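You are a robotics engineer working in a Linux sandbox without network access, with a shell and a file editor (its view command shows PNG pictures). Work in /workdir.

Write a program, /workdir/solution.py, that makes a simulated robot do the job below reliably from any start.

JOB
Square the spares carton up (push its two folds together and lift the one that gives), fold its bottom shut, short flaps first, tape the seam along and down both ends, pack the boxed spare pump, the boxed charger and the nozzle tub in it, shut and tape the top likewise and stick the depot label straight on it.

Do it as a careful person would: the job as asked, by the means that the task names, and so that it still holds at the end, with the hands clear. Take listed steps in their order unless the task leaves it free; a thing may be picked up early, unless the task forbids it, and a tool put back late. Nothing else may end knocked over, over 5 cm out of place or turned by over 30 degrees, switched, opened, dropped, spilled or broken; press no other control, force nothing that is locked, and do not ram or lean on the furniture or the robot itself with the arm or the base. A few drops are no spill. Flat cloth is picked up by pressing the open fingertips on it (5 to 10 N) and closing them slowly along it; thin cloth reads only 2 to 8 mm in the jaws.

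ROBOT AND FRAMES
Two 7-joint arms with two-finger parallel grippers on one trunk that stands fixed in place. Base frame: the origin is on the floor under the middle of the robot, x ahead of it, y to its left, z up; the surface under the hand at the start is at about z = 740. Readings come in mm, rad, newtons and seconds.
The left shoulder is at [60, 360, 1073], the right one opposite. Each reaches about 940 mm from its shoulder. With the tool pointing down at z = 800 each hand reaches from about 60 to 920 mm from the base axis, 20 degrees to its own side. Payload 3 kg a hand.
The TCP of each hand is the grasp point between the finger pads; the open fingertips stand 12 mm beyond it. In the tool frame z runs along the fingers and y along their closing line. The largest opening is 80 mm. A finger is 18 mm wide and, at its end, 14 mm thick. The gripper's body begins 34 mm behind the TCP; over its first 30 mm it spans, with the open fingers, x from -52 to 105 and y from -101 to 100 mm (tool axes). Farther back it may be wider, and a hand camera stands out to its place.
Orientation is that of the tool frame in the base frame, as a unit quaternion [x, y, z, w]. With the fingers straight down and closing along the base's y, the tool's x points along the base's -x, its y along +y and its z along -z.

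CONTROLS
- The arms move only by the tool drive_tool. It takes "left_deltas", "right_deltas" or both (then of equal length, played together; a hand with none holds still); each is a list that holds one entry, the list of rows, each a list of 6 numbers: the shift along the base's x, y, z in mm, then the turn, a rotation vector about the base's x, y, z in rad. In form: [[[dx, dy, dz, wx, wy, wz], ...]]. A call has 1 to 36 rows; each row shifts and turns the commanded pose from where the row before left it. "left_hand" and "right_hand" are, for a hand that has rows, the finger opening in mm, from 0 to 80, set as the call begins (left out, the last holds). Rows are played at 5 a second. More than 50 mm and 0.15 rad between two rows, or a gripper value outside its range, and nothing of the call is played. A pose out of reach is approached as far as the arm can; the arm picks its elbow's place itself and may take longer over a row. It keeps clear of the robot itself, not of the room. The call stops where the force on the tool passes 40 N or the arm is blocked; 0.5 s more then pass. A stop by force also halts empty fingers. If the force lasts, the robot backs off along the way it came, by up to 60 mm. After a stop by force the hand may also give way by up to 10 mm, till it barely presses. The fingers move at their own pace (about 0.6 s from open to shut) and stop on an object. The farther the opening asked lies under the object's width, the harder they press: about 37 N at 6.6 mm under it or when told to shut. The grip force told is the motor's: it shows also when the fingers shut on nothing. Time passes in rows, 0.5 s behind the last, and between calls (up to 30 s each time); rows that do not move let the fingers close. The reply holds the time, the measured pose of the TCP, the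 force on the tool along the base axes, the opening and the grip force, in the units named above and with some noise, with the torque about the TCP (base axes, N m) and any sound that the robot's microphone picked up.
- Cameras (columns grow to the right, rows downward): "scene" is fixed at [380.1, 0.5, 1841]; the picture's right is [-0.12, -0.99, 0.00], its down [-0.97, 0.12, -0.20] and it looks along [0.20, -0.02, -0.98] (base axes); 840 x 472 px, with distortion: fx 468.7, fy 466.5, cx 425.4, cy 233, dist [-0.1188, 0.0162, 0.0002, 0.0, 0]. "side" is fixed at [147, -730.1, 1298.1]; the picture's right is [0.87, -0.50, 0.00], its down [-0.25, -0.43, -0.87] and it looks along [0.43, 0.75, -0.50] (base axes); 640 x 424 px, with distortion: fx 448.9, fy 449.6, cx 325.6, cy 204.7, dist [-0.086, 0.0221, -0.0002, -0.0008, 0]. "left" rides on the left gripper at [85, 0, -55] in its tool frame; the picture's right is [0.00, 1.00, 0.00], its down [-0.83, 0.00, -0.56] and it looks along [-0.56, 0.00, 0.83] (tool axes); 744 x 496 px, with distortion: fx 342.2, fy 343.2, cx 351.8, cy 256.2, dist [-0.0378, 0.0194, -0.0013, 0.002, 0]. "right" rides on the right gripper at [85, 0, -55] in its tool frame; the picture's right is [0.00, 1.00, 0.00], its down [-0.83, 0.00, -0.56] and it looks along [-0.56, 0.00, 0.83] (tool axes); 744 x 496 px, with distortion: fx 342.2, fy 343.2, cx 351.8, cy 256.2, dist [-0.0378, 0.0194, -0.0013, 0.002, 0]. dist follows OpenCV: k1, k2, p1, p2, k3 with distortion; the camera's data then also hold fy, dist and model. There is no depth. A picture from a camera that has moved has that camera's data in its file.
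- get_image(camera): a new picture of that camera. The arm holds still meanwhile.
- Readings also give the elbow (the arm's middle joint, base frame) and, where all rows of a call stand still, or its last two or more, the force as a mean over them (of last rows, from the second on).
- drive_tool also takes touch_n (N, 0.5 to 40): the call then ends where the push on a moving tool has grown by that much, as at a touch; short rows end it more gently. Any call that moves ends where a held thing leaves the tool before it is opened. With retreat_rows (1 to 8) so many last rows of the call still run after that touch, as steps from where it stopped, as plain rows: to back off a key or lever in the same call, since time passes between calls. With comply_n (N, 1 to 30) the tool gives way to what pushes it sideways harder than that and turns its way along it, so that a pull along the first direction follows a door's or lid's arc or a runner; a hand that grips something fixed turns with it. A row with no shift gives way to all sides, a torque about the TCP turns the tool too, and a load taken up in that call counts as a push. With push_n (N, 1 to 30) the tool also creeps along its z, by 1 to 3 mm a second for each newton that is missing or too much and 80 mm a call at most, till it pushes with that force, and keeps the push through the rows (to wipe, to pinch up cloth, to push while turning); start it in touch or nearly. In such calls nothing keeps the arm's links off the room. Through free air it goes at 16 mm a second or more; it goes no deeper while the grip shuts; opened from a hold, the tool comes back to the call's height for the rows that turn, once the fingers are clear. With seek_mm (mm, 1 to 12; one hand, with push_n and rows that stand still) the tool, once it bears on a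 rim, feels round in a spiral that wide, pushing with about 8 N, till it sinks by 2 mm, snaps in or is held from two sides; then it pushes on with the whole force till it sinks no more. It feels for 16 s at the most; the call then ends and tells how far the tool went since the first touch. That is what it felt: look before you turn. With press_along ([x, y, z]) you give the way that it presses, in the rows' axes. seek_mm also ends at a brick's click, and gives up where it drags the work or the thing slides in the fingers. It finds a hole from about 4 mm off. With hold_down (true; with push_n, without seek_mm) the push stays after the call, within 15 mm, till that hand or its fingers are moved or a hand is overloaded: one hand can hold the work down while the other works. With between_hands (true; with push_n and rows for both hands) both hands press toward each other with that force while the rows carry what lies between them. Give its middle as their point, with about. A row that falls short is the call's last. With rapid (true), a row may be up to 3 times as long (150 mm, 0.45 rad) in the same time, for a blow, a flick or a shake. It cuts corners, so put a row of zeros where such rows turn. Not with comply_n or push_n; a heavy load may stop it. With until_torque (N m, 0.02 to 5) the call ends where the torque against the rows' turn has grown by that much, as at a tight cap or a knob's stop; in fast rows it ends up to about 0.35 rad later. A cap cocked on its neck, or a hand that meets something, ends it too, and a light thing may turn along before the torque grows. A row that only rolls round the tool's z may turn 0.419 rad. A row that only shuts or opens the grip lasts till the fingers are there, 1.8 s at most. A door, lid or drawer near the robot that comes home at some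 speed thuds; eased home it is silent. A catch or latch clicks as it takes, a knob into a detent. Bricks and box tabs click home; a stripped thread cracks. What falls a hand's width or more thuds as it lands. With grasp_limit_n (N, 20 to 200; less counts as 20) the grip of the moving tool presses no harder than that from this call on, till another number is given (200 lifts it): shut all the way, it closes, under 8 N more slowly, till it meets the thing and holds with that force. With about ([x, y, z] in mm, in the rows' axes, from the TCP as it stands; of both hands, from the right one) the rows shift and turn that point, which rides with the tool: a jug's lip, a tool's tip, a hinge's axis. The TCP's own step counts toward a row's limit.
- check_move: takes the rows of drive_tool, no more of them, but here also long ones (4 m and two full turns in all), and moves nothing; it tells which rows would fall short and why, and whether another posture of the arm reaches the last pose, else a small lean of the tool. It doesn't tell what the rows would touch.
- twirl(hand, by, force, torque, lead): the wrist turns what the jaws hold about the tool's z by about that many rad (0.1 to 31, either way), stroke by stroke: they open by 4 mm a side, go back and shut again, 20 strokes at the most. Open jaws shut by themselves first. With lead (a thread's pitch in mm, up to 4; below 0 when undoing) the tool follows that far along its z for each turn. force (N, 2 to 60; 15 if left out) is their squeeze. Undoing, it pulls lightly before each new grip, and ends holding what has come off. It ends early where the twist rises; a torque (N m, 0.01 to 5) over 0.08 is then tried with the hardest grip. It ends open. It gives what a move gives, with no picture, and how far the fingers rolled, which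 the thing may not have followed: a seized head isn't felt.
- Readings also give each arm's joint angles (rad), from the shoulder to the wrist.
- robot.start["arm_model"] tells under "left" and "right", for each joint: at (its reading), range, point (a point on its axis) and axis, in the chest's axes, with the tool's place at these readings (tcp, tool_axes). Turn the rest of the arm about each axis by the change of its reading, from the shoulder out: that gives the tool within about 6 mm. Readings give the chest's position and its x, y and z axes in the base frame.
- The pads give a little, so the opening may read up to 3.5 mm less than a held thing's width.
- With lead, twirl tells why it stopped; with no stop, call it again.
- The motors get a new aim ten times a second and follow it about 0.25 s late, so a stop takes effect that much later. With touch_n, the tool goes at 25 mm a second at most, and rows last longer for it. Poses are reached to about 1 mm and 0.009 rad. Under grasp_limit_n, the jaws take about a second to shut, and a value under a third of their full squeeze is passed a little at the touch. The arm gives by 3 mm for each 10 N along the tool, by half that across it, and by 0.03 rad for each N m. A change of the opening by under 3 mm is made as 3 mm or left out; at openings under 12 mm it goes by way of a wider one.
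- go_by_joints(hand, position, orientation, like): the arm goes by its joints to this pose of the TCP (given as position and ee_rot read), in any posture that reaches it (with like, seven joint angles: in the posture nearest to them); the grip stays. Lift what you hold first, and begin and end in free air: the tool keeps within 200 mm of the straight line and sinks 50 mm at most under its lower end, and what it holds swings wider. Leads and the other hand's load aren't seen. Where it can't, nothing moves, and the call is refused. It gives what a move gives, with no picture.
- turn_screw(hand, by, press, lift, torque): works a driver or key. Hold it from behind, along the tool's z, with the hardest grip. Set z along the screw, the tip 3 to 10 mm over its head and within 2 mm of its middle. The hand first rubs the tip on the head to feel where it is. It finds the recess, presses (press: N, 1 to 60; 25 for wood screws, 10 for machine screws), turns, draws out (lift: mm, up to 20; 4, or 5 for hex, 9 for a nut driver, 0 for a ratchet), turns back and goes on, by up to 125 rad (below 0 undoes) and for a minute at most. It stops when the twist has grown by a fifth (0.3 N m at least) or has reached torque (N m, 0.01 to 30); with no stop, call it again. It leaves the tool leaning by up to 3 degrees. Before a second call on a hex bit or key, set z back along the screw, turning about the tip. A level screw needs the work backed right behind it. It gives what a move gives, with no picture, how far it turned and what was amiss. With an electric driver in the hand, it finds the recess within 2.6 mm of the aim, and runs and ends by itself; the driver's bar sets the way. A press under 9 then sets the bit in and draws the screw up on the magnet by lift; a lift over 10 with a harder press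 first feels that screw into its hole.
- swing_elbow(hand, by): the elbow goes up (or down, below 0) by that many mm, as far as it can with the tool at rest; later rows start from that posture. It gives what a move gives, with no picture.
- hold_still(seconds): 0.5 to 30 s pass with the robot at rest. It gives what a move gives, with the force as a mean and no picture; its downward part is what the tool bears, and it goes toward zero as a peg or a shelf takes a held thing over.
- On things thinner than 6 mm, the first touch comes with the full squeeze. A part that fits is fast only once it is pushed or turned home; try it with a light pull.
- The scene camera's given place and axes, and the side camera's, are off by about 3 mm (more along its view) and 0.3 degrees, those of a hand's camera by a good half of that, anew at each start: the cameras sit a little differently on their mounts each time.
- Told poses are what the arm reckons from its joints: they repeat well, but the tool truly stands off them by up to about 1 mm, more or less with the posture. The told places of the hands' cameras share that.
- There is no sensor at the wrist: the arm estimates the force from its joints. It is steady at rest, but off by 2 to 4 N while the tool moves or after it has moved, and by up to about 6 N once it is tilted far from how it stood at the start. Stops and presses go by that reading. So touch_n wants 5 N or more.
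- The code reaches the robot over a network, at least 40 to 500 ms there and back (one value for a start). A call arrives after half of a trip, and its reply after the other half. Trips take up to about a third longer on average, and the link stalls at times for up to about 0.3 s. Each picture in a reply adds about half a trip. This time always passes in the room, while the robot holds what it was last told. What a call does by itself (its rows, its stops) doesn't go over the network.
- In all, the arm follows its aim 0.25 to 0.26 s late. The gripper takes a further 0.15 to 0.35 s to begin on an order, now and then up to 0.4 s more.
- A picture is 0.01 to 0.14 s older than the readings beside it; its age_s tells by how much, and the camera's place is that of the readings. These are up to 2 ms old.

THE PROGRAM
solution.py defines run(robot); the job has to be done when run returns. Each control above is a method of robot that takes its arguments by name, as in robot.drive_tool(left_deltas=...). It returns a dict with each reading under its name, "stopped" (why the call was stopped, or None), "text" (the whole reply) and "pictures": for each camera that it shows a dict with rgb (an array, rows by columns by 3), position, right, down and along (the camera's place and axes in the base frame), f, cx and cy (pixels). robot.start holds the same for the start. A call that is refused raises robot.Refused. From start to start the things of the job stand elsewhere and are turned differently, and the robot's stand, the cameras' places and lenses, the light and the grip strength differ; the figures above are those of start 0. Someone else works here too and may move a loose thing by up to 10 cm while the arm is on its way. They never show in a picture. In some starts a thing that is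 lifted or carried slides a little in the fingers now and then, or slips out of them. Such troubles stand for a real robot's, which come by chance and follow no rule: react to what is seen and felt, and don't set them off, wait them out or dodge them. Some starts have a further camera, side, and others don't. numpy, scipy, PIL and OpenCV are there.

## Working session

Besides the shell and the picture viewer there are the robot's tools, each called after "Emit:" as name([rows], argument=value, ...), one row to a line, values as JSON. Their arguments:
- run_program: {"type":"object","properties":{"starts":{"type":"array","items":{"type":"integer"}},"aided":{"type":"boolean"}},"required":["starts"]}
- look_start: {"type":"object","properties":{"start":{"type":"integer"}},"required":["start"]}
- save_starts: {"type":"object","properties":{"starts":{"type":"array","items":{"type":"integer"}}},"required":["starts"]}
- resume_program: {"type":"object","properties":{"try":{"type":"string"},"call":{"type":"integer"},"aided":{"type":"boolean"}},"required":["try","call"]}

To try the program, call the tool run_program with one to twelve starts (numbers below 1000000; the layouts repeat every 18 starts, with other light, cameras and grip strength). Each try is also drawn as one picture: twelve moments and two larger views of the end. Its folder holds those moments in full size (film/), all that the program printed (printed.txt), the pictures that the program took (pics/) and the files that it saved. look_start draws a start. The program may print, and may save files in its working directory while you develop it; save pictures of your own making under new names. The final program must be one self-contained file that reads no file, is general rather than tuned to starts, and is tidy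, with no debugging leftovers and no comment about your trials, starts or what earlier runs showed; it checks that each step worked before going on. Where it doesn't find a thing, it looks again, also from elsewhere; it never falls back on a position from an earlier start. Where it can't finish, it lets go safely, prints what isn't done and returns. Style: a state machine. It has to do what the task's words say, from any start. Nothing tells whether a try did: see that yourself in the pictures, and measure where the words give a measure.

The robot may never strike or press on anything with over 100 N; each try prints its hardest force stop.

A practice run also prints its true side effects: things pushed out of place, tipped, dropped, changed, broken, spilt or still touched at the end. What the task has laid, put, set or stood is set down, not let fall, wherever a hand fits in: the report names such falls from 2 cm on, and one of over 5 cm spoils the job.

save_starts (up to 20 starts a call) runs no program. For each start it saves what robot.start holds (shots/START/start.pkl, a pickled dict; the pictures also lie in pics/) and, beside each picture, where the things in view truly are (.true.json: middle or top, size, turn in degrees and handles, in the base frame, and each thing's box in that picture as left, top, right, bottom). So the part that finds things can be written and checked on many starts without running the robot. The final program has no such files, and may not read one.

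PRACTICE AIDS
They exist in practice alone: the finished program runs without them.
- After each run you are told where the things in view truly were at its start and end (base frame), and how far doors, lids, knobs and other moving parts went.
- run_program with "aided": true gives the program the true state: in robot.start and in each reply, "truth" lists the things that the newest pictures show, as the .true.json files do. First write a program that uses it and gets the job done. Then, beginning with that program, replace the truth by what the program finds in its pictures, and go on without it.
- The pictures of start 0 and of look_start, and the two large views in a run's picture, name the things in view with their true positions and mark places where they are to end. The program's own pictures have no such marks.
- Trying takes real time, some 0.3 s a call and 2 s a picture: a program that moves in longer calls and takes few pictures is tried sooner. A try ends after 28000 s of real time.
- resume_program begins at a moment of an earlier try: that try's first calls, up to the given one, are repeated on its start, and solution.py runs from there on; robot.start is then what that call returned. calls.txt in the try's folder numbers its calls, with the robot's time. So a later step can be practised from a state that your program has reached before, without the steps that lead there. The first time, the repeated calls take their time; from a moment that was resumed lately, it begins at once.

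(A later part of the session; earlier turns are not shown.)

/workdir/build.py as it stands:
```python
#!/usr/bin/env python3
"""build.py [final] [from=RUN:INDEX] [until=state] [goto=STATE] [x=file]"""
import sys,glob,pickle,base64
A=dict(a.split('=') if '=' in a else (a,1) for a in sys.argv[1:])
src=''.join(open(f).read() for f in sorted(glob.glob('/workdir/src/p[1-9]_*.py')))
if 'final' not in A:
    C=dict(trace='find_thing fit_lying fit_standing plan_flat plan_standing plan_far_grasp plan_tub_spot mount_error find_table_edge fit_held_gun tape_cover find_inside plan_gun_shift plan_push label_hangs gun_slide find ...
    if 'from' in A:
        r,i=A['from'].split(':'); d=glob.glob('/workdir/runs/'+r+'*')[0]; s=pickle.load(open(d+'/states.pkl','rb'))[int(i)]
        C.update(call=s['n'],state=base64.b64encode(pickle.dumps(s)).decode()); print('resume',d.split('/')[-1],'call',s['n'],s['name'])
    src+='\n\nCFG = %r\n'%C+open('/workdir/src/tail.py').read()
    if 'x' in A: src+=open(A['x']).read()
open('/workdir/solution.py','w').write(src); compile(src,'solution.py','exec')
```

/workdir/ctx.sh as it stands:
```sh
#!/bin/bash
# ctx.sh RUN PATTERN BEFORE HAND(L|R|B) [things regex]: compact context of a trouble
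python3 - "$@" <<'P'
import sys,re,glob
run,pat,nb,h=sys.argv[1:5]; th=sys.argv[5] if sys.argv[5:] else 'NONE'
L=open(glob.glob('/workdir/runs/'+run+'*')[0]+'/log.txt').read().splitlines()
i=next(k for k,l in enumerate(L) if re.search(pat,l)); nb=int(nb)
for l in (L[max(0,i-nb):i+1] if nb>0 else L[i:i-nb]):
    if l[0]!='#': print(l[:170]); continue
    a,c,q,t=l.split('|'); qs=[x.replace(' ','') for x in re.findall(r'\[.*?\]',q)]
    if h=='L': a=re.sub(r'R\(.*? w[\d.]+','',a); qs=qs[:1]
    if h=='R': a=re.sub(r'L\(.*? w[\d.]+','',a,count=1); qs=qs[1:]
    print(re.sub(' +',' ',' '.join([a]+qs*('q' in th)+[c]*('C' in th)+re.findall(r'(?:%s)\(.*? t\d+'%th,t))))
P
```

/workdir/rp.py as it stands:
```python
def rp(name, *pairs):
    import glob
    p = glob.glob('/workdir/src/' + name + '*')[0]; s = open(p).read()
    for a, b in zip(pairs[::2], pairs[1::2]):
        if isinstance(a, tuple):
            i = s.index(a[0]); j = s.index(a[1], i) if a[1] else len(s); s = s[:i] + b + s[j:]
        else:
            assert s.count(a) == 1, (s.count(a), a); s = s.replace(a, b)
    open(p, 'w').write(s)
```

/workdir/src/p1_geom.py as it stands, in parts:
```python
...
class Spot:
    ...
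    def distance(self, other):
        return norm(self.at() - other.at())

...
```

```bash
cd /workdir && ./ctx.sh 073_start74 'TROUBLE take_gun' 12 R 'q|C|gun'; echo; ./ctx.sh 073_start74 'TROUBLE pack the fingers' 8 B 'tub'; echo; ./ctx.sh 073_start74 'TROUBLE pack go_by' 8 B 'q|tub'
```

```text
== 31 take_gun call 324 grip 0.1
#325 686s approach:6 R(599,-532,1066) f(-1,-2,2) w79.4 [-1.93,0.59,1.71,2.19,-0.64,0.84,-0.08] C(636,-123,792) y-68 t90 btf=48 fbf=90 ftf=45 lbf=89 ltf=87 lw=89 rtf=87 gun(642,-506,769) y10 t0
#326 688s approach:6 R(600,-531,886) f(-2,-3,0) w79.4 [-1.48,0.64,1.09,2.27,-0.92,0.46,0.08] C(636,-123,792) y-68 t90 btf=48 ftf=45 lbf=89 ltf=87 lw=89 rbf=89 rtf=87 gun(642,-506,769) y10 t0
  >327 find_thing gun S(643.1,-507.2,10.9) ('(642,-506,769)', 10.0, 0) 0.3s
#328 689s take_gun:10 R(603,-530,816) f(-1,-1,2) w49.3 [-1.28,0.74,0.84,2.21,-1.08,0.35,0.18] C(636,-123,792) y-68 t90 btf=48 ftf=45 lbf=89 ltf=87 lw=89 rbf=89 rtf=87 gun(642,-506,769) y10 t0
#329 691s take_gun:11 R(602,-531,767) f(0,0,1) w49.3 [-1.18,0.83,0.71,2.14,-1.21,0.29,0.27] C(636,-123,792) y-68 t90 btf=48 ftf=45 lbf=89 ltf=87 lw=89 rbf=89 rtf=87 gun(642,-506,769) y10 t0
#330 693s take_gun:12 R(602,-530,766) f(-3,-2,0) w22.0 g(-1,2,1) [-1.17,0.83,0.7,2.14,-1.21,0.3,0.28] C(636,-123,792) y-68 t90 btf=48 ftf=45 lbf=89 ltf=87 lw=89 rbf=89 rtf=87 gun(641,-505,769) y11 t0
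#331 694s take_gun:12 R(602,-530,766) f(-1,-2,-1) w22.0 g(0,2,1) [-1.17,0.83,0.7,2.14,-1.21,0.3,0.28] C(636,-123,792) y-68 t90 btf=48 ftf=45 lbf=89 ltf=87 lw=89 rbf=89 rtf=87 gun(642,-505,769) y11 t0
#332 696s take_gun:14 R(602,-531,786) f(0,0,-3) w22.0 g(-1,2,1) [-1.22,0.8,0.76,2.17,-1.18,0.31,0.26] C(636,-123,792) y-68 t90 btf=48 ftf=45 lbf=89 ltf=87 lw=89 rbf=89 rtf=87 gun(641,-505,790) y11 t1
#333 703s take_gun:15 R(676,-441,982) f(-1,-2,-3) w22.0 g(-1,1,0) [-1.15,0.41,1.14,2.25,-2.1,0.83,-0.66] C(636,-123,792) y-68 t90 btf=48 ftf=45 lbf=89 ltf=87 lw=89 rbf=89 rtf=87 gun(663,-437,938) y90 t77
#334 706s take_gun:15 R(675,-415,1003) f(0,-1,0) w34.6 g(103,-47,-3) [-1.24,0.33,1.18,2.3,-2.74,0.67,-0.48] C(636,-123,792) y-68 t90 btf=48 ftf=45 lbf=89 ltf=87 lw=89 rbf=89 rtf=87 gun(688,-373,859) y68 t90
!STOP stopped in row 10 (right hand): the force on the tool passed its limit at 40 N (the readings are from after the stop); the commanded pose is now the m
!TROUBLE take_gun stopped in row 10 (right hand): the force on the tool passed its limit at 40 N (the readings are from after the stop); the commanded pose is now the m

#212 473s park:1 L(494,450,1134) f(0,-1,0) w78.0 R(585,-428,1054) f(3,-2,0) w80.1 tub(787,-53,759) y13 t0
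#213 478s hover:3 L(494,450,1134) f(0,-1,-1) w78.0 R(785,-54,982) f(-2,-2,0) w80.1 tub(787,-53,759) y13 t0
#214 479s hover:5 L(494,450,1134) f(0,-1,-1) w78.0 R(785,-54,882) f(-1,0,0) w75.9 tub(787,-53,759) y13 t0
  >215 find_thing tub S(788.0,-53.9,0.0) ('(787,-53,759)', 13.0, 0) 0.0s
#216 481s pack:15 L(494,450,1134) f(0,-1,-1) w78.0 R(788,-54,802) f(0,-3,-1) w75.9 tub(835,22,759) y9 t0
#217 483s pack:16 L(494,450,1134) f(0,-1,-1) w78.0 R(788,-54,772) f(-2,-3,0) w75.9 tub(835,22,759) y9 t0
#218 484s pack:17 L(494,450,1134) f(0,-1,-1) w78.0 R(788,-54,772) f(-2,-3,1) w0.0 tub(835,22,759) y9 t0
#219 486s pack:17 L(494,450,1134) f(0,-1,-1) w78.0 R(788,-54,772) f(-2,-3,1) w0.0 tub(835,22,759) y9 t0
!TROUBLE pack the fingers missed the tub

  >234 plan_standing  S(544.8,-171.6,-81.3) 1.0s
== 22 pack call 234 grip 0.0
#235 510s park:1 L(493,450,1135) f(-1,-2,-1) w78.0 R(585,-428,1054) f(1,0,0) w79.8 [-0.11,-0.08,-0.06,1.95,-0.07,1.7,-0.16] [-0.48,0.38,0.0,1.82,0.94,1.86,0.75] tub(835,22,759) y9 t0
#236 514s hover:3 L(494,450,1134) f(-1,-1,-2) w78.0 R(788,-54,982) f(-2,-1,-1) w79.8 [-0.11,-0.08,-0.06,1.95,-0.07,1.7,-0.16] [0.47,0.84,-0.08,1.05,-0.04,1.15,-2.37] tub(835,22,759) y9 t0
#237 516s hover:5 L(493,450,1134) f(-2,-1,-2) w78.0 R(788,-54,883) f(-1,-1,2) w75.9 [-0.11,-0.08,-0.06,1.95,-0.07,1.7,-0.16] [0.48,0.95,-0.1,1.13,-0.02,0.97,-2.36] tub(835,22,759) y9 t0
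  >238 find_thing tub S(836.8,22.1,0.0) ('(835,22,759)', 9.0, 0) 0.0s
#239 517s raise_hand:3 L(494,450,1134) f(-1,-1,-1) w78.0 R(788,-55,1002) f(-1,-2,0) w75.9 [-0.11,-0.08,-0.06,1.95,-0.07,1.7,-0.16] [0.46,0.83,-0.08,1.02,-0.04,1.19,-2.37] tub(835,22,759) y9 t0
#240 521s park:1 L(494,450,1134) f(-1,-1,0) w78.0 R(494,-450,1134) f(-1,-2,1) w75.9 [-0.11,-0.08,-0.06,1.95,-0.07,1.7,-0.16] [-0.2,-0.08,0.03,1.95,-0.07,1.7,-0.16] tub(835,22,759) y9 t0
!TROUBLE pack go_by_joints was refused: it found no way there; nothing moved
```

```bash
cd /workdir && ./ctx.sh 073_start73 'TROUBLE fetch_tub' 8 B 'tub'; echo; ./ctx.sh 073_start84 'TROUBLE fetch_tub' 8 B 'tub'; echo; ./ctx.sh 073_start73 'TROUBLE restore_gun' 30 R 'gun' | grep -v '^#'; echo; ./ctx.sh 073_start71 'TROUBLE check_tape' 5 B 'q'
```

```text
#21 45s park:1 L(494,450,1135) f(-2,-1,-2) w80.0 R(488,-508,1000) f(-1,-1,-1) w80.0 tub(777,-110,759) y144 t0
#22 49s hover:3 L(494,449,1134) f(0,-2,-1) w80.0 R(604,-172,1012) f(0,-1,0) w80.0 tub(777,-110,759) y144 t0
#23 51s hover:4 L(494,449,1134) f(0,-2,-1) w80.0 R(747,-129,877) f(0,-2,0) w72.0 tub(777,-110,759) y144 t0
  >24 find_thing tub S(777.6,-108.2,0.0) ('(777,-110,759)', 144.0, 0) 0.0s
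  >24 plan_tub_spot  S(752.6,-108.2,0.0) 0.1s
#25 54s fetch_tub:24 L(494,449,1134) f(0,-2,-1) w80.0 R(777,-108,767) f(0,-2,0) w72.0 tub(752,-168,759) y144 t0
#26 57s fetch_tub:25 L(494,449,1134) f(0,-2,-1) w80.0 R(777,-108,769) f(0,-1,-1) w0.0 tub(752,-168,759) y144 t0
#27 58s fetch_tub:25 L(494,449,1134) f(0,-2,-1) w80.0 R(777,-108,769) f(0,-1,-1) w0.0 tub(752,-168,759) y144 t0
!TROUBLE fetch_tub the fingers missed the tub

#17 40s park:1 L(493,451,1135) f(1,-5,-1) w80.0 R(517,-517,999) f(-1,-1,-2) w80.0 tub(847,-250,759) y65 t0
#18 43s hover:3 L(494,450,1134) f(0,-3,-1) w80.0 R(662,-274,1010) f(1,-2,1) w80.0 tub(847,-250,759) y65 t0
#19 45s hover:4 L(494,450,1135) f(0,-3,0) w80.0 R(810,-253,877) f(1,-1,1) w72.0 tub(847,-250,759) y65 t0
  >20 find_thing tub S(847.3,-251.2,0.0) ('(847,-250,759)', 65.0, 0) 0.0s
  >20 plan_tub_spot  S(822.3,-251.2,0.0) 0.1s
#21 48s fetch_tub:24 L(494,450,1134) f(-1,-2,-1) w80.0 R(848,-251,769) f(0,-2,2) w72.0 tub(861,-169,759) y65 t0
#22 51s fetch_tub:25 L(494,450,1134) f(0,-3,-1) w80.0 R(848,-251,769) f(0,-2,2) w0.0 tub(861,-169,759) y65 t0
#23 52s fetch_tub:25 L(494,450,1134) f(0,-3,-1) w80.0 R(848,-251,769) f(0,-2,2) w0.0 tub(861,-169,759) y65 t0
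!TROUBLE fetch_tub the fingers missed the tub

  >354 find_thing gun S(690.1,-613.9,46.4 roll 90) ('(689,-615,786)', 47.0, 90) 0.6s
  >356 plan_gun_shift  G(right (612,-617,766) gap 153 yaw 46) 0.0s
  >360 find_thing gun S(646.8,-582.6,66.2 roll 90) ('(644,-583,786)', 67.0, 90) 0.7s
  >361 plan_gun_shift  G(right (624,-634,766) gap 138 yaw 66) 0.0s
  >365 find_thing gun S(639.9,-591.2,67.4 roll 90) ('(644,-583,786)', 67.0, 90) 0.6s
  >366 plan_gun_shift  G(right (618,-643,766) gap 138 yaw 67) 0.0s
  >370 find_thing gun S(645.0,-581.6,66.9 roll 90) ('(644,-583,786)', 67.0, 90) 0.6s
  >371 plan_gun_shift  G(right (623,-633,766) gap 138 yaw 66) 0.0s
  >375 find_thing gun S(640.9,-591.1,67.3 roll 90) ('(644,-583,786)', 67.0, 90) 0.6s
!TROUBLE restore_gun the gun is not seen well enough to be taken

#359 832s handling_gun:8 L(494,450,1134) f(1,-1,1) w80.0 R(667,-597,770) f(0,-1,1) w60.0 [-0.1,-0.08,-0.07,1.95,-0.07,1.7,-0.16] [-0.39,0.76,0.02,1.78,-0.01,0.6,-1.0]
#360 833s handling_gun:8 L(494,450,1134) f(1,-2,0) w80.0 R(667,-597,770) f(0,-1,1) w60.0 [-0.1,-0.08,-0.07,1.95,-0.07,1.7,-0.16] [-0.39,0.76,0.02,1.78,-0.01,0.6,-1.0]
#361 835s shift_gun:8 L(494,450,1134) f(2,-2,0) w80.0 R(667,-596,1016) f(1,-2,-1) w60.0 [-0.1,-0.08,-0.07,1.95,-0.07,1.7,-0.16] [-0.39,0.36,0.02,1.72,-0.01,1.06,-1.0]
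== 32 check_tape call 361 grip 0.1
#362 839s sight_standing:4 L(461,59,1034) f(0,-2,2) w80.0 R(667,-597,1016) f(1,-1,0) w60.0 [0.26,-0.22,0.23,2.65,2.12,0.84,0.65] [-0.39,0.36,0.02,1.72,-0.01,1.06,-1.0]
!TROUBLE check_tape go_by_joints was refused: it found no way there; nothing moved
```

```bash
cd /workdir && for f in $(grep -l -E "TROUBLE.*(pump|charger|tub|label) slipped" runs/*/log.txt); do d=$(basename $(dirname $f)); grep -n -E "TROUBLE.*(pump|charger|tub|label) slipped" $f | while IFS=: read n rest; do it=$(echo $rest | grep -oE "pump|charger|tub|label" | tail -1); echo "$d $rest"; sed -n "$((n-4)),$((n+6))p" $f | grep '^#' | awk -F'|' '{split($1,a," "); print "    ",a[1],a[3], $4}' | grep -oE "^ +#[0-9]+ [a-z_:0-9]+|$it\([^)]*\) y-?[0-9]+ t[0-9]+" | paste -sd' ' | tr -s ' ' | cut -c1-260; done; done
```

```text
069_start48 !TROUBLE pack the charger slipped out of the left hand
 #196 pack:10 charger(664,155,759) y98 t1 #197 pack:15 charger(664,156,972) y98 t1 #198 pack:16 charger(629,23,759) y133 t0 #199 clear_hands:6 charger(629,23,759) y133 t0 #200 clear_hands:6 charger(629,23,759) y133 t0 #201 clear_hands:6 charger(629,23,759) y13
073_start60 !TROUBLE pack the charger slipped out of the left hand
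 #336 pack:17 charger(476,232,759) y160 t0 #337 pack:17 charger(476,232,759) y160 t0 #338 pack:22 charger(476,232,759) y160 t0 #339 clear_hands:6 charger(476,232,759) y160 t0 #340 clear_hands:6 charger(476,232,759) y160 t0 #341 clear_hands:6 charger(476,232,75
073_start60 !TROUBLE pack the tub slipped out of the right hand
 #459 pack:17 tub(776,-401,759) y-59 t0 #460 pack:17 tub(776,-401,759) y-59 t0 #461 pack:22 tub(761,-401,759) y-59 t0 #462 clear_hands:6 tub(761,-401,759) y-59 t0 #463 clear_hands:6 tub(761,-401,759) y-59 t0 #464 clear_hands:8 tub(761,-401,759) y-59 t0 #465 ra
```

```bash
cd /workdir && python3 - <<'P'
from rp import rp
rp('p5','''            if spot.distance(expected) < 10 and abs(twist) < 6 and spot.roll == expected.roll:
''','''            slack = 25 if spot.roll % 180 else 10
            if spot.distance(expected) < slack and abs(twist) < 6 and spot.roll == expected.roll:
''')
P
./build.py && python3 mock.py 4 | tail -5
```

```text
['299:0', '589:11', '402:12x', '405:4']
```

Emit:
run_program(starts=[100,101,102,103,104,105,106,107,108,109,110,111], aided=true)

```text
start 100: the program ran to its end; ended at 1239 s after 542 calls; force stops 5, the hardest at 84 N; side effects: none; picture: runs/074_start100/film.png
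truly, at the start (base frame, mm): spares carton middle [673.0, -68.0, 742.0], turned -89.0 degrees; boxed spare pump middle [656.0, 326.0, 763.0], turned -80.0 degrees; spares carton inside top [629.0, -69.0, 828.0], turned -89.0 degrees; boxed charger middle [548.0, 338.0, 759.0], turned 9.0 degrees; nozzle tub middle [837.0, -241.0, 759.0], turned -174.0 degrees; depot label middle [659.0, 138.0, 815.0], turned -85.0 degrees; spares carton back bottom flap middle [583.0, -240.0, 752.0], turned to 0.0 degrees (shut 90.0, open 0.0); spares carton right bottom flap middle [588.0, -275.0, 745.0], turned to -0.0 degrees (shut 90.0, open 0.0); spares carton back wall middle [677.0, -238.0, 752.0], turned to 178.0 degrees (shut 90.0, open 0.0); spares carton right wall middle [677.0, -273.0, 745.0], turned to 2.0 degrees (shut 90.0, open 0.0); spares carton front bottom flap middle [579.0, -70.0, 742.0], turned to 0.0 degrees (shut 90.0, open 0.0); label feeder middle [685.0, 140.0, 777.0], turned -85.0 degrees; spares carton left bottom flap middle [582.0, -35.0, 749.0], turned to 0.0 degrees (shut 90.0, open 0.0); spares carton back top flap middle [771.0, -236.0, 752.0], turned to 0.0 degrees (shut 90.0, open 0.0); spares carton right top flap middle [767.0, -271.0, 745.0], turned to -0.0 degrees (shut 90.0, open 0.0); spares carton left wall middle [672.0, -33.0, 749.0], turned to 2.0 degrees (shut 90.0, open 0.0)
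truly, at the end (base frame, mm): spares carton middle [639.0, -137.0, 792.0], turned -68.0 degrees; boxed spare pump middle [586.0, -246.0, 770.0], turned 8.0 degrees; spares carton inside top [558.0, -169.0, 748.0], turned -68.0 degrees; boxed charger middle [542.0, -80.0, 766.0], turned 26.0 degrees; nozzle tub middle [575.0, -167.0, 762.0], turned 83.0 degrees; depot label middle [659.0, 138.0, 815.0], turned -85.0 degrees; spares carton right top flap middle [588.0, -243.0, 839.0], turned to 90.0 degrees (shut 90.0, open 0.0); spares carton back top flap middle [518.0, -186.0, 843.0], turned to 90.3 degrees (shut 90.0, open 0.0); spares carton right wall middle [604.0, -283.0, 792.0], turned to 89.7 degrees (shut 90.0, open 0.0); red tape gun middle [735.0, -527.0, 789.0], turned 115.0 degrees; spares carton back wall middle [478.0, -202.0, 792.0], turned to 90.3 degrees (shut 90.0, open 0.0); spares carton front top flap middle [599.0, -153.0, 843.0], turned to 90.3 degrees (shut 90.0, open 0.0)
truly, parts that move: spares carton back bottom flap turns from 90 (shut) to 0 (open) degrees: 0 at the start, -2.6 to 90.3 on the way, 90 at the end; spares carton right bottom flap turns from 90 (shut) to 0 (open) degrees: -0 at the start, -0 to 100.9 on the way, 89.7 at the end; spares carton back wall turns from 90 (shut) to 0 (open) degrees: 178 at the start, 50.4 to 178 on the way, 90.3 at the end; spares carton right wall turns from 90 (shut) to 0 (open) degrees: 2 at the start, 2 to 129.6 on the way, 89.7 at the end; spares carton front bottom flap turns from 90 (shut) to 0 (open) degrees: 0 at the start, 0 to 90.3 on the way, 90 at the end; spares carton left bottom flap turns from 90 (shut) to 0 (open) degrees: 0 at the start, 0 to 100.1 on the way, 89.7 at the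 end; spares carton back top flap turns from 90 (shut) to 0 (open) degrees: 0 at the start, 0 to 90.3 on the way, 90.3 at the end; spares carton right top flap turns from 90 (shut) to 0 (open) degrees: -0 at the start, -0 to 100.8 on the way, 90 at the end
Trouble in TAKE_GUN: the gun slipped out of the right hand
Trouble in CHECK_TAPE: no strip runs along the seam and down both ends yet
Trouble in RETURN_GUN: the gun has not come to lie in its place
Trouble in RETURN_GUN: the gun slipped out of the right hand
Trouble in PLACE: stopped in row 10 (right hand): the force on the tool passed its limit at 84 N (the readings are from after the stop); the commanded pose is now the measured one
Trouble in PLACE: stopped in row 10 (right hand): the force on the tool passed its limit at 79 N (the readings are from after the stop); the commanded pose is now the measured one
Trouble in PLACE: stopped in row 10 (right hand): the force on the tool passed its limit at 67 N (the readings are from after the stop); the commanded pose is now the measured one
Trouble in PLACE: stopped in row 10 (right hand): the force on the tool passed its limit at 69 N (the readings are from after the stop); the commanded pose is now the measured one
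Trouble in PLACE: stopped in row 10 (right hand): the force on the tool passed its limit at 66 N (the readings are from after the stop); the commanded pose is now the measured one
Not done: tape the top, stick the label on

start 101: the program ran to its end; ended at 1018 s after 440 calls; force stops 1, the hardest at 40 N; side effects: none; picture: runs/074_start101/film.png
truly, at the start (base frame, mm): spares carton middle [589.0, -133.0, 742.0], turned -76.0 degrees; boxed spare pump middle [528.0, 69.0, 763.0], turned -168.0 degrees; spares carton inside top [546.0, -143.0, 828.0], turned -76.0 degrees; boxed charger middle [530.0, 210.0, 759.0], turned -66.0 degrees; nozzle tub middle [822.0, -215.0, 759.0], turned 66.0 degrees; depot label middle [799.0, 107.0, 815.0], turned -65.0 degrees; spares carton back bottom flap middle [538.0, -320.0, 752.0], turned to 0.0 degrees (shut 90.0, open 0.0); spares carton right bottom flap middle [550.0, -353.0, 745.0], turned to -0.0 degrees (shut 90.0, open 0.0); spares carton back wall middle [629.0, -298.0, 752.0], turned to 178.0 degrees (shut 90.0, open 0.0); spares carton right wall middle [637.0, -332.0, 745.0], turned to 2.0 degrees (shut 90.0, open 0.0); spares carton front bottom flap middle [498.0, -155.0, 742.0], turned to 0.0 degrees (shut 90.0, open 0.0); spares carton back top flap middle [720.0, -275.0, 752.0], turned to 0.0 degrees (shut 90.0, open 0.0); spares carton left bottom flap middle [493.0, -120.0, 749.0], turned to 0.0 degrees (shut 90.0, open 0.0); spares carton right top flap middle [725.0, -311.0, 745.0], turned to -0.0 degrees (shut 90.0, open 0.0); label feeder middle [823.0, 118.0, 777.0], turned -65.0 degrees; red tape gun middle [693.0, -506.0, 769.0], turned 13.0 degrees
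truly, at the end (base frame, mm): spares carton middle [637.0, -151.0, 792.0], turned -68.0 degrees; boxed spare pump middle [582.0, -257.0, 770.0], turned 4.0 degrees; spares carton inside top [557.0, -183.0, 748.0], turned -68.0 degrees; boxed charger middle [534.0, -92.0, 766.0], turned 26.0 degrees; nozzle tub middle [572.0, -178.0, 762.0], turned 127.0 degrees; depot label middle [598.0, -172.0, 845.0], turned -157.0 degrees; spares carton left top flap middle [527.0, -111.0, 839.0], turned to 90.0 degrees (shut 90.0, open 0.0); spares carton right top flap middle [586.0, -257.0, 839.0], turned to 90.0 degrees (shut 90.0, open 0.0); spares carton left wall middle [511.0, -71.0, 792.0], turned to 89.8 degrees (shut 90.0, open 0.0); red tape gun middle [693.0, -506.0, 769.0], turned 14.0 degrees; spares carton right wall middle [603.0, -297.0, 792.0], turned to 89.8 degrees (shut 90.0, open 0.0); spares carton back top flap middle [517.0, -200.0, 843.0], turned to 90.2 degrees (shut 90.0, open 0.0); spares carton front top flap middle [597.0, -167.0, 843.0], turned to 90.2 degrees (shut 90.0, open 0.0); spares carton left bottom flap middle [527.0, -111.0, 745.0], turned to 89.7 degrees (shut 90.0, open 0.0); spares carton right bottom flap middle [586.0, -257.0, 745.0], turned to 89.7 degrees (shut 90.0, open 0.0); spares carton back wall middle [477.0, -216.0, 792.0], turned to 90.2 degrees (shut 90.0, open 0.0)
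truly, parts that move: spares carton back bottom flap turns from 90 (shut) to 0 (open) degrees: 0 at the start, -2.3 to 90.3 on the way, 90 at the end; spares carton right bottom flap turns from 90 (shut) to 0 (open) degrees: -0 at the start, -0 to 101.8 on the way, 89.7 at the end; spares carton back wall turns from 90 (shut) to 0 (open) degrees: 178 at the start, 50.2 to 178 on the way, 90.2 at the end; spares carton right wall turns from 90 (shut) to 0 (open) degrees: 2 at the start, 2 to 129.8 on the way, 89.8 at the end; spares carton front bottom flap turns from 90 (shut) to 0 (open) degrees: 0 at the start, 0 to 90.3 on the way, 90 at the end; spares carton back top flap turns from 90 (shut) to 0 (open) degrees: 0 at the start, -0.4 to 90.3 on the way, 90.2 at the end; spares carton left bottom flap turns from 90 (shut) to 0 (open) degrees: 0 at the start, 0 to 102.8 on the way, 89.7 at the end; spares carton right top flap turns from 90 (shut) to 0 (open) degrees: -0 at the start, -0 to 100.7 on the way, 90 at the end
Trouble in ARRANGE: the flat carton did not follow the fingers
Trouble in SQUARE_UP: stopped in row 30 (right hand): the force on the tool passed its limit at 40 N (the readings are from after the stop); the commanded pose is now the measured one

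start 102: the program ran to its end; ended at 871 s after 371 calls; force stops 0; side effects: none; picture: runs/074_start102/film.png
truly, at the start (base frame, mm): spares carton middle [664.0, -154.0, 742.0], turned -92.0 degrees; boxed spare pump middle [531.0, 90.0, 763.0], turned -53.0 degrees; spares carton inside top [620.0, -152.0, 828.0], turned -92.0 degrees; boxed charger middle [663.0, 155.0, 759.0], turned 98.0 degrees; nozzle tub middle [847.0, -250.0, 759.0], turned 65.0 degrees; depot label middle [772.0, 83.0, 815.0], turned -95.0 degrees; spares carton back bottom flap middle [564.0, -320.0, 752.0], turned to 0.0 degrees (shut 90.0, open 0.0); spares carton right bottom flap middle [567.0, -355.0, 745.0], turned to -0.0 degrees (shut 90.0, open 0.0); spares carton back wall middle [658.0, -323.0, 752.0], turned to 178.0 degrees (shut 90.0, open 0.0); label feeder middle [797.0, 81.0, 777.0], turned -95.0 degrees; spares carton right wall middle [657.0, -359.0, 745.0], turned to 2.0 degrees (shut 90.0, open 0.0); spares carton front bottom flap middle [570.0, -150.0, 742.0], turned to 0.0 degrees (shut 90.0, open 0.0); spares carton back top flap middle [752.0, -327.0, 752.0], turned to 0.0 degrees (shut 90.0, open 0.0); spares carton left bottom flap middle [575.0, -115.0, 749.0], turned to 0.0 degrees (shut 90.0, open 0.0); spares carton left wall middle [665.0, -119.0, 749.0], turned to 2.0 degrees (shut 90.0, open 0.0); red tape gun middle [714.0, -517.0, 769.0], turned 4.0 degrees
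truly, at the end (base frame, mm): spares carton middle [635.0, -151.0, 792.0], turned -68.0 degrees; boxed spare pump middle [604.0, -261.0, 770.0], turned 18.0 degrees; spares carton inside top [554.0, -183.0, 748.0], turned -68.0 degrees; boxed charger middle [541.0, -88.0, 766.0], turned -155.0 degrees; nozzle tub middle [575.0, -173.0, 762.0], turned -53.0 degrees; depot label middle [597.0, -172.0, 845.0], turned -158.0 degrees; spares carton left top flap middle [525.0, -111.0, 839.0], turned to 89.9 degrees (shut 90.0, open 0.0); spares carton right top flap middle [584.0, -257.0, 839.0], turned to 89.9 degrees (shut 90.0, open 0.0); spares carton left wall middle [509.0, -71.0, 792.0], turned to 89.7 degrees (shut 90.0, open 0.0); spares carton right wall middle [600.0, -297.0, 792.0], turned to 89.7 degrees (shut 90.0, open 0.0); red tape gun middle [720.0, -519.0, 769.0], turned 5.0 degrees; spares carton front top flap middle [595.0, -167.0, 843.0], turned to 90.2 degrees (shut 90.0, open 0.0); spares carton back top flap middle [514.0, -201.0, 843.0], turned to 90.2 degrees (shut 90.0, open 0.0); spares carton left bottom flap middle [525.0, -111.0, 745.0], turned to 89.7 degrees (shut 90.0, open 0.0); spares carton right bottom flap middle [584.0, -257.0, 745.0], turned to 89.7 degrees (shut 90.0, open 0.0); spares carton back wall middle [474.0, -217.0, 792.0], turned to 90.3 degrees (shut 90.0, open 0.0)
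truly, parts that move: spares carton back bottom flap turns from 90 (shut) to 0 (open) degrees: 0 at the start, -2.7 to 90.3 on the way, 90 at the end; spares carton right bottom flap turns from 90 (shut) to 0 (open) degrees: -0 at the start, -0 to 101.7 on the way, 89.7 at the end; spares carton back wall turns from 90 (shut) to 0 (open) degrees: 178 at the start, 50.7 to 178 on the way, 90.3 at the end; spares carton right wall turns from 90 (shut) to 0 (open) degrees: 2 at the start, 2 to 129.3 on the way, 89.7 at the end; spares carton front bottom flap turns from 90 (shut) to 0 (open) degrees: 0 at the start, 0 to 90.3 on the way, 90 at the end; spares carton back top flap turns from 90 (shut) to 0 (open) degrees: 0 at the start, 0 to 90.3 on the way, 90.2 at the end; spares carton left bottom flap turns from 90 (shut) to 0 (open) degrees: 0 at the start, 0 to 99.4 on the way, 89.7 at the end; spares carton left wall turns from 90 (shut) to 0 (open) degrees: 2 at the start, 2 to 129.3 on the way, 89.7 at the end

start 103: the program ran to its end; ended at 1058 s after 426 calls; force stops 0; side effects: none; picture: runs/074_start103/film.png
truly, at the start (base frame, mm): spares carton middle [603.0, -125.0, 742.0], turned -55.0 degrees; boxed spare pump middle [465.0, 84.0, 763.0], turned -88.0 degrees; spares carton inside top [566.0, -151.0, 828.0], turned -55.0 degrees; boxed charger middle [709.0, 176.0, 759.0], turned 41.0 degrees; nozzle tub middle [808.0, -62.0, 759.0], turned 94.0 degrees; depot label middle [818.0, 116.0, 815.0], turned -80.0 degrees; spares carton front bottom flap middle [526.0, -179.0, 742.0], turned to 0.0 degrees (shut 90.0, open 0.0); spares carton left bottom flap middle [509.0, -148.0, 749.0], turned to 0.0 degrees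 (shut 90.0, open 0.0); spares carton back bottom flap middle [623.0, -318.0, 752.0], turned to 0.0 degrees (shut 90.0, open 0.0); spares carton left wall middle [583.0, -97.0, 749.0], turned to 2.0 degrees (shut 90.0, open 0.0); spares carton back wall middle [700.0, -265.0, 752.0], turned to 178.0 degrees (shut 90.0, open 0.0); spares carton right bottom flap middle [646.0, -345.0, 745.0], turned to -0.0 degrees (shut 90.0, open 0.0); spares carton left top flap middle [657.0, -45.0, 749.0], turned to 0.0 degrees (shut 90.0, open 0.0); spares carton front top flap middle [680.0, -72.0, 742.0], turned to 0.0 degrees (shut 90.0, open 0.0); spares carton back top flap middle [777.0, -211.0, 752.0], turned to 0.0 degrees (shut 90.0, open 0.0); red tape gun middle [676.0, -516.0, 769.0], turned 12.0 degrees
truly, at the end (base frame, mm): spares carton middle [639.0, -136.0, 792.0], turned -68.0 degrees; boxed spare pump middle [608.0, -247.0, 770.0], turned 19.0 degrees; spares carton inside top [559.0, -168.0, 748.0], turned -68.0 degrees; boxed charger middle [519.0, -96.0, 766.0], turned -139.0 degrees; nozzle tub middle [575.0, -166.0, 762.0], turned -23.0 degrees; depot label middle [602.0, -160.0, 845.0], turned -158.0 degrees; spares carton left top flap middle [530.0, -96.0, 839.0], turned to 89.9 degrees (shut 90.0, open 0.0); spares carton right top flap middle [588.0, -242.0, 839.0], turned to 89.9 degrees (shut 90.0, open 0.0); spares carton left wall middle [513.0, -56.0, 792.0], turned to 89.7 degrees (shut 90.0, open 0.0); spares carton right wall middle [604.0, -282.0, 792.0], turned to 89.7 degrees (shut 90.0, open 0.0); red tape gun middle [678.0, -516.0, 769.0], turned 12.0 degrees; spares carton front top flap middle [599.0, -152.0, 843.0], turned to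 90.2 degrees (shut 90.0, open 0.0); spares carton back top flap middle [519.0, -185.0, 843.0], turned to 90.2 degrees (shut 90.0, open 0.0); spares carton left bottom flap middle [530.0, -96.0, 745.0], turned to 89.7 degrees (shut 90.0, open 0.0); spares carton right bottom flap middle [588.0, -242.0, 745.0], turned to 89.7 degrees (shut 90.0, open 0.0); spares carton back wall middle [479.0, -201.0, 792.0], turned to 90.3 degrees (shut 90.0, open 0.0)
truly, parts that move: spares carton front bottom flap turns from 90 (shut) to 0 (open) degrees: 0 at the start, 0 to 90.3 on the way, 90 at the end; spares carton left bottom flap turns from 90 (shut) to 0 (open) degrees: 0 at the start, 0 to 100.9 on the way, 89.7 at the end; spares carton back bottom flap turns from 90 (shut) to 0 (open) degrees: 0 at the start, -1.8 to 90.3 on the way, 90 at the end; spares carton left wall turns from 90 (shut) to 0 (open) degrees: 2 at the start, 2 to 131.5 on the way, 89.7 at the end; spares carton back wall turns from 90 (shut) to 0 (open) degrees: 178 at the start, 48.5 to 178 on the way, 90.3 at the end; spares carton right bottom flap turns from 90 (shut) to 0 (open) degrees: -0 at the start, -0 to 103.4 on the way, 89.7 at the end; spares carton left top flap turns from 90 (shut) to 0 (open) degrees: 0 at the start, 0 to 101.6 on the way, 89.9 at the end; spares carton front top flap turns from 90 (shut) to 0 (open) degrees: 0 at the start, -3.6 to 90.3 on the way, 90.2 at the end
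Trouble in RETURN_GUN: the gun slipped out of the right hand
Trouble in RETURN_GUN: the gun slipped out of the right hand

start 104: the program ran to its end; ended at 1456 s after 665 calls; force stops 1, the hardest at 40 N; side effects: none; picture: runs/074_start104/film.png
truly, at the start (base frame, mm): spares carton middle [560.0, -165.0, 742.0], turned -90.0 degrees; boxed spare pump middle [515.0, 214.0, 763.0], turned 6.0 degrees; spares carton inside top [515.0, -165.0, 828.0], turned -90.0 degrees; boxed charger middle [455.0, 34.0, 759.0], turned 98.0 degrees; nozzle tub middle [796.0, -187.0, 759.0], turned -113.0 degrees; depot label middle [690.0, 85.0, 815.0], turned -90.0 degrees; label feeder middle [716.0, 85.0, 777.0], turned -90.0 degrees; spares carton back bottom flap middle [466.0, -335.0, 752.0], turned to 0.0 degrees (shut 90.0, open 0.0); spares carton back wall middle [560.0, -335.0, 752.0], turned to 178.0 degrees (shut 90.0, open 0.0); spares carton right bottom flap middle [470.0, -370.0, 745.0], turned to -0.0 degrees (shut 90.0, open 0.0); spares carton front bottom flap middle [466.0, -165.0, 742.0], turned to 0.0 degrees (shut 90.0, open 0.0); spares carton left bottom flap middle [470.0, -130.0, 749.0], turned to 0.0 degrees (shut 90.0, open 0.0); spares carton left wall middle [560.0, -130.0, 749.0], turned to 2.0 degrees (shut 90.0, open 0.0); spares carton back top flap middle [654.0, -335.0, 752.0], turned to 0.0 degrees (shut 90.0, open 0.0); spares carton front top flap middle [654.0, -165.0, 742.0], turned to 0.0 degrees (shut 90.0, open 0.0); spares carton left top flap middle [650.0, -130.0, 749.0], turned to 0.0 degrees (shut 90.0, open 0.0)
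truly, at the end (base frame, mm): spares carton middle [618.0, -153.0, 792.0], turned -68.0 degrees; boxed spare pump middle [591.0, -264.0, 770.0], turned 22.0 degrees; spares carton inside top [537.0, -185.0, 748.0], turned -68.0 degrees; boxed charger middle [518.0, -96.0, 766.0], turned -154.0 degrees; nozzle tub middle [555.0, -180.0, 762.0], turned -51.0 degrees; depot label middle [579.0, -170.0, 845.0], turned -158.0 degrees; spares carton left top flap middle [508.0, -112.0, 839.0], turned to 89.9 degrees (shut 90.0, open 0.0); spares carton right top flap middle [566.0, -258.0, 839.0], turned to 89.9 degrees (shut 90.0, open 0.0); spares carton left wall middle [492.0, -72.0, 792.0], turned to 89.8 degrees (shut 90.0, open 0.0); spares carton right wall middle [582.0, -298.0, 792.0], turned to 89.8 degrees (shut 90.0, open 0.0); red tape gun middle [595.0, -604.0, 769.0], turned 13.0 degrees; spares carton front top flap middle [577.0, -169.0, 843.0], turned to 90.2 degrees (shut 90.0, open 0.0); spares carton back top flap middle [497.0, -201.0, 843.0], turned to 90.2 degrees (shut 90.0, open 0.0); spares carton left bottom flap middle [508.0, -112.0, 745.0], turned to 89.7 degrees (shut 90.0, open 0.0); spares carton right bottom flap middle [566.0, -258.0, 745.0], turned to 89.7 degrees (shut 90.0, open 0.0); spares carton back wall middle [456.0, -217.0, 792.0], turned to 90.2 degrees (shut 90.0, open 0.0)
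truly, parts that move: spares carton back bottom flap turns from 90 (shut) to 0 (open) degrees: 0 at the start, -2.5 to 90.3 on the way, 90 at the end; spares carton back wall turns from 90 (shut) to 0 (open) degrees: 178 at the start, 50.2 to 178 on the way, 90.2 at the end; spares carton right bottom flap turns from 90 (shut) to 0 (open) degrees: -0 at the start, -0 to 101.3 on the way, 89.7 at the end; spares carton front bottom flap turns from 90 (shut) to 0 (open) degrees: 0 at the start, 0 to 90.3 on the way, 90 at the end; spares carton left bottom flap turns from 90 (shut) to 0 (open) degrees: 0 at the start, 0 to 99.6 on the way, 89.7 at the end; spares carton left wall turns from 90 (shut) to 0 (open) degrees: 2 at the start, 2 to 129.8 on the way, 89.8 at the end; spares carton back top flap turns from 90 (shut) to 0 (open) degrees: 0 at the start, 0 to 90.3 on the way, 90.2 at the end; spares carton front top flap turns from 90 (shut) to 0 (open) degrees: 0 at the start, -3.7 to 90.3 on the way, 90.2 at the end
Trouble in FETCH_TUB: the fingers missed the tub
Trouble in TAKE_GUN: the gun slipped out of the right hand
Trouble in CHECK_TAPE: no strip runs along the seam and down both ends yet
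Trouble in TAKE_GUN: stopped in row 12 (right hand): the force on the tool passed its limit at 40 N (the readings are from after the stop); the commanded pose is now the measured one
Trouble in CHECK_TAPE: no strip runs along the seam and down both ends yet
Trouble in PACK: the pump slipped out of the left hand
Trouble in TAPE: the gun has slid in the fingers
Trouble in CHECK_TAPE: no strip runs along the seam and down both ends yet

start 105: the program ran to its end; ended at 1072 s after 417 calls; force stops 0; side effects: none; picture: runs/074_start105/film.png
truly, at the start (base frame, mm): spares carton middle [617.0, -126.0, 742.0], turned -68.0 degrees; boxed spare pump middle [564.0, 96.0, 763.0], turned 160.0 degrees; spares carton inside top [575.0, -143.0, 828.0], turned -68.0 degrees; boxed charger middle [722.0, 159.0, 759.0], turned 67.0 degrees; nozzle tub middle [864.0, 17.0, 759.0], turned -11.0 degrees; depot label middle [823.0, 128.0, 815.0], turned -81.0 degrees; spares carton back bottom flap middle [595.0, -318.0, 752.0], turned to 0.0 degrees (shut 90.0, open 0.0); spares carton front bottom flap middle [530.0, -161.0, 742.0], turned to 0.0 degrees (shut 90.0, open 0.0); spares carton left bottom flap middle [520.0, -127.0, 749.0], turned to 0.0 degrees (shut 90.0, open 0.0); spares carton right bottom flap middle [612.0, -349.0, 745.0], turned to -0.0 degrees (shut 90.0, open 0.0); spares carton back wall middle [682.0, -283.0, 752.0], turned to 178.0 degrees (shut 90.0, open 0.0); spares carton left wall middle [603.0, -93.0, 749.0], turned to 2.0 degrees (shut 90.0, open 0.0); spares carton back top flap middle [768.0, -247.0, 752.0], turned to 0.0 degrees (shut 90.0, open 0.0); spares carton front top flap middle [703.0, -90.0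, 742.0], turned to 0.0 degrees (shut 90.0, open 0.0); spares carton left top flap middle [686.0, -59.0, 749.0], turned to 0.0 degrees (shut 90.0, open 0.0); spares carton right top flap middle [778.0, -281.0, 745.0], turned to -0.0 degrees (shut 90.0, open 0.0)
truly, at the end (base frame, mm): spares carton middle [690.0, -124.0, 792.0], turned -68.0 degrees; boxed spare pump middle [657.0, -234.0, 770.0], turned -163.0 degrees; spares carton inside top [609.0, -156.0, 748.0], turned -68.0 degrees; boxed charger middle [596.0, -63.0, 766.0], turned -153.0 degrees; nozzle tub middle [626.0, -151.0, 762.0], turned 11.0 degrees; depot label middle [650.0, -144.0, 845.0], turned -158.0 degrees; spares carton left top flap middle [580.0, -84.0, 839.0], turned to 89.9 degrees (shut 90.0, open 0.0); spares carton right top flap middle [638.0, -230.0, 839.0], turned to 89.9 degrees (shut 90.0, open 0.0); spares carton left wall middle [564.0, -44.0, 792.0], turned to 89.9 degrees (shut 90.0, open 0.0); spares carton right wall middle [654.0, -270.0, 792.0], turned to 89.9 degrees (shut 90.0, open 0.0); red tape gun middle [700.0, -517.0, 769.0], turned 35.0 degrees; spares carton back top flap middle [569.0, -173.0, 843.0], turned to 90.2 degrees (shut 90.0, open 0.0); spares carton front top flap middle [650.0, -140.0, 843.0], turned to 90.2 degrees (shut 90.0, open 0.0); spares carton left bottom flap middle [580.0, -84.0, 745.0], turned to 89.7 degrees (shut 90.0, open 0.0); spares carton right bottom flap middle [638.0, -230.0, 745.0], turned to 89.7 degrees (shut 90.0, open 0.0); spares carton back wall middle [529.0, -189.0, 792.0], turned to 90.1 degrees (shut 90.0, open 0.0)
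truly, parts that move: spares carton back bottom flap turns from 90 (shut) to 0 (open) degrees: 0 at the start, -2.4 to 90.3 on the way, 90 at the end; spares carton front bottom flap turns from 90 (shut) to 0 (open) degrees: 0 at the start, 0 to 90.3 on the way, 90 at the end; spares carton left bottom flap turns from 90 (shut) to 0 (open) degrees: 0 at the start, 0 to 99.9 on the way, 89.7 at the end; spares carton right bottom flap turns from 90 (shut) to 0 (open) degrees: -0 at the start, -0 to 101.5 on the way, 89.7 at the end; spares carton back wall turns from 90 (shut) to 0 (open) degrees: 178 at the start, 50.1 to 178 on the way, 90.1 at the end; spares carton left wall turns from 90 (shut) to 0 (open) degrees: 2 at the start, 2 to 129.9 on the way, 89.9 at the end; spares carton back top flap turns from 90 (shut) to 0 (open) degrees: 0 at the start, 0 to 90.3 on the way, 90.2 at the end; spares carton front top flap turns from 90 (shut) to 0 (open) degrees: 0 at the start, -4.2 to 90.3 on the way, 90.2 at the end

start 106: the program ran to its end; ended at 883 s after 366 calls; force stops 0; side effects: none; picture: runs/074_start106/film.png
truly, at the start (base frame, mm): spares carton middle [610.0, -107.0, 742.0], turned -84.0 degrees; boxed spare pump middle [620.0, 175.0, 763.0], turned -1.0 degrees; spares carton inside top [566.0, -111.0, 828.0], turned -84.0 degrees; boxed charger middle [563.0, 286.0, 759.0], turned -125.0 degrees; nozzle tub middle [803.0, -146.0, 759.0], turned 87.0 degrees; depot label middle [767.0, 147.0, 815.0], turned -79.0 degrees; spares carton back bottom flap middle [533.0, -285.0, 752.0], turned to 0.0 degrees (shut 90.0, open 0.0); spares carton back wall middle [627.0, -276.0, 752.0], turned to 178.0 degrees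 (shut 90.0, open 0.0); spares carton front bottom flap middle [517.0, -116.0, 742.0], turned to 0.0 degrees (shut 90.0, open 0.0); spares carton left bottom flap middle [517.0, -81.0, 749.0], turned to 0.0 degrees (shut 90.0, open 0.0); spares carton left wall middle [606.0, -72.0, 749.0], turned to 2.0 degrees (shut 90.0, open 0.0); spares carton back top flap middle [720.0, -266.0, 752.0], turned to 0.0 degrees (shut 90.0, open 0.0); label feeder middle [793.0, 152.0, 777.0], turned -79.0 degrees; spares carton front top flap middle [703.0, -97.0, 742.0], turned to 0.0 degrees (shut 90.0, open 0.0); spares carton left top flap middle [696.0, -63.0, 749.0], turned to 0.0 degrees (shut 90.0, open 0.0); red tape gun middle [691.0, -466.0, 769.0], turned -12.0 degrees
truly, at the end (base frame, mm): spares carton middle [640.0, -139.0, 792.0], turned -68.0 degrees; boxed spare pump middle [608.0, -249.0, 770.0], turned 18.0 degrees; spares carton inside top [559.0, -172.0, 748.0], turned -68.0 degrees; boxed charger middle [538.0, -81.0, 766.0], turned -154.0 degrees; nozzle tub middle [573.0, -167.0, 762.0], turned -11.0 degrees; depot label middle [598.0, -154.0, 845.0], turned -158.0 degrees; spares carton left top flap middle [530.0, -99.0, 839.0], turned to 89.9 degrees (shut 90.0, open 0.0); spares carton right top flap middle [588.0, -245.0, 839.0], turned to 89.9 degrees (shut 90.0, open 0.0); red tape gun middle [697.0, -464.0, 769.0], turned -11.0 degrees; spares carton left wall middle [513.0, -59.0, 792.0], turned to 89.8 degrees (shut 90.0, open 0.0); spares carton right wall middle [604.0, -285.0, 792.0], turned to 89.8 degrees (shut 90.0, open 0.0); spares carton front top flap middle [600.0, -155.0, 843.0], turned to 90.2 degrees (shut 90.0, open 0.0);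 spares carton back top flap middle [519.0, -188.0, 843.0], turned to 90.1 degrees (shut 90.0, open 0.0); spares carton left bottom flap middle [530.0, -99.0, 745.0], turned to 89.7 degrees (shut 90.0, open 0.0); spares carton back wall middle [479.0, -204.0, 792.0], turned to 90.2 degrees (shut 90.0, open 0.0); spares carton front bottom flap middle [600.0, -155.0, 742.0], turned to 90.0 degrees (shut 90.0, open 0.0)
truly, parts that move: spares carton back bottom flap turns from 90 (shut) to 0 (open) degrees: 0 at the start, -2.5 to 90.3 on the way, 90 at the end; spares carton back wall turns from 90 (shut) to 0 (open) degrees: 178 at the start, 49.8 to 178 on the way, 90.2 at the end; spares carton front bottom flap turns from 90 (shut) to 0 (open) degrees: 0 at the start, 0 to 90.3 on the way, 90 at the end; spares carton left bottom flap turns from 90 (shut) to 0 (open) degrees: 0 at the start, 0 to 100.8 on the way, 89.7 at the end; spares carton left wall turns from 90 (shut) to 0 (open) degrees: 2 at the start, 2 to 130.2 on the way, 89.8 at the end; spares carton back top flap turns from 90 (shut) to 0 (open) degrees: 0 at the start, -0.6 to 90.3 on the way, 90.1 at the end; spares carton front top flap turns from 90 (shut) to 0 (open) degrees: 0 at the start, -3.7 to 90.3 on the way, 90.2 at the end; spares carton left top flap turns from 90 (shut) to 0 (open) degrees: 0 at the start, 0 to 100.9 on the way, 89.9 at the end

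start 107: the program ran to its end; ended at 894 s after 386 calls; force stops 0; side effects: none; picture: runs/074_start107/film.png
truly, at the start (base frame, mm): spares carton middle [654.0, -130.0, 742.0], turned -66.0 degrees; boxed spare pump middle [505.0, 96.0, 763.0], turned -56.0 degrees; spares carton inside top [613.0, -148.0, 828.0], turned -66.0 degrees; boxed charger middle [563.0, 239.0, 759.0], turned 66.0 degrees; nozzle tub middle [878.0, -17.0, 759.0], turned 66.0 degrees; depot label middle [746.0, 140.0, 815.0], turned -115.0 degrees; label feeder middle [769.0, 129.0, 777.0], turned -115.0 degrees; spares carton left bottom flap middle [558.0, -134.0, 749.0], turned to 0.0 degrees (shut 90.0, open 0.0); spares carton front bottom flap middle [568.0, -168.0, 742.0], turned to 0.0 degrees (shut 90.0, open 0.0); spares carton back bottom flap middle [637.0, -323.0, 752.0], turned to 0.0 degrees (shut 90.0, open 0.0); spares carton left wall middle [640.0, -98.0, 749.0], turned to 2.0 degrees (shut 90.0, open 0.0); spares carton left top flap middle [722.0, -62.0, 749.0], turned to 0.0 degrees (shut 90.0, open 0.0); spares carton right bottom flap middle [655.0, -354.0, 745.0], turned to -0.0 degrees (shut 90.0, open 0.0); spares carton back wall middle [723.0, -285.0, 752.0], turned to 178.0 degrees (shut 90.0, open 0.0); spares carton front top flap middle [740.0, -92.0, 742.0], turned to 0.0 degrees (shut 90.0, open 0.0); label roll middle [958.0, 305.0, 778.0], turned -91.0 degrees
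truly, at the end (base frame, mm): spares carton middle [642.0, -144.0, 792.0], turned -69.0 degrees; boxed spare pump middle [608.0, -253.0, 770.0], turned 17.0 degrees; spares carton inside top [561.0, -175.0, 748.0], turned -69.0 degrees; boxed charger middle [544.0, -87.0, 766.0], turned 25.0 degrees; nozzle tub middle [870.0, -64.0, 759.0], turned 78.0 degrees; depot label middle [742.0, 140.0, 815.0], turned -121.0 degrees; spares carton right top flap middle [605.0, -289.0, 882.0], turned to -0.0 degrees (shut 90.0, open 0.0); spares carton back top flap middle [481.0, -206.0, 886.0], turned to 1.3 degrees (shut 90.0, open 0.0); spares carton right wall middle [605.0, -289.0, 792.0], turned to 89.9 degrees (shut 90.0, open 0.0); spares carton back wall middle [480.0, -207.0, 792.0], turned to 90.1 degrees (shut 90.0, open 0.0); spares carton front top flap middle [642.0, -144.0, 886.0], turned to -0.5 degrees (shut 90.0, open 0.0); red tape gun middle [697.0, -550.0, 769.0], turned 36.0 degrees; spares carton right bottom flap middle [590.0, -249.0, 745.0], turned to 89.7 degrees (shut 90.0, open 0.0)
truly, parts that move: spares carton left bottom flap turns from 90 (shut) to 0 (open) degrees: 0 at the start, 0 to 100.8 on the way, 89.7 at the end; spares carton front bottom flap turns from 90 (shut) to 0 (open) degrees: 0 at the start, 0 to 90.3 on the way, 90 at the end; spares carton back bottom flap turns from 90 (shut) to 0 (open) degrees: 0 at the start, -2.1 to 90.3 on the way, 90 at the end; spares carton left wall turns from 90 (shut) to 0 (open) degrees: 2 at the start, 2 to 129 on the way, 89.9 at the end; spares carton left top flap turns from 90 (shut) to 0 (open) degrees: 0 at the start, 0 to 0 on the way, 0 at the end; spares carton right bottom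 flap turns from 90 (shut) to 0 (open) degrees: -0 at the start, -0 to 100.4 on the way, 89.7 at the end; spares carton back wall turns from 90 (shut) to 0 (open) degrees: 178 at the start, 51 to 178 on the way, 90.1 at the end; spares carton front top flap turns from 90 (shut) to 0 (open) degrees: 0 at the start, -7 to 1.2 on the way, -0.5 at the end
Trouble in PACK: the fingers missed the tub
Trouble in PACK: go_by_joints was refused: it found no way there; nothing moved
Trouble in FETCH_TUB: stopped in row 4 (right hand): the arm was blocked (forearm on something outside); the commanded pose is now the measured one
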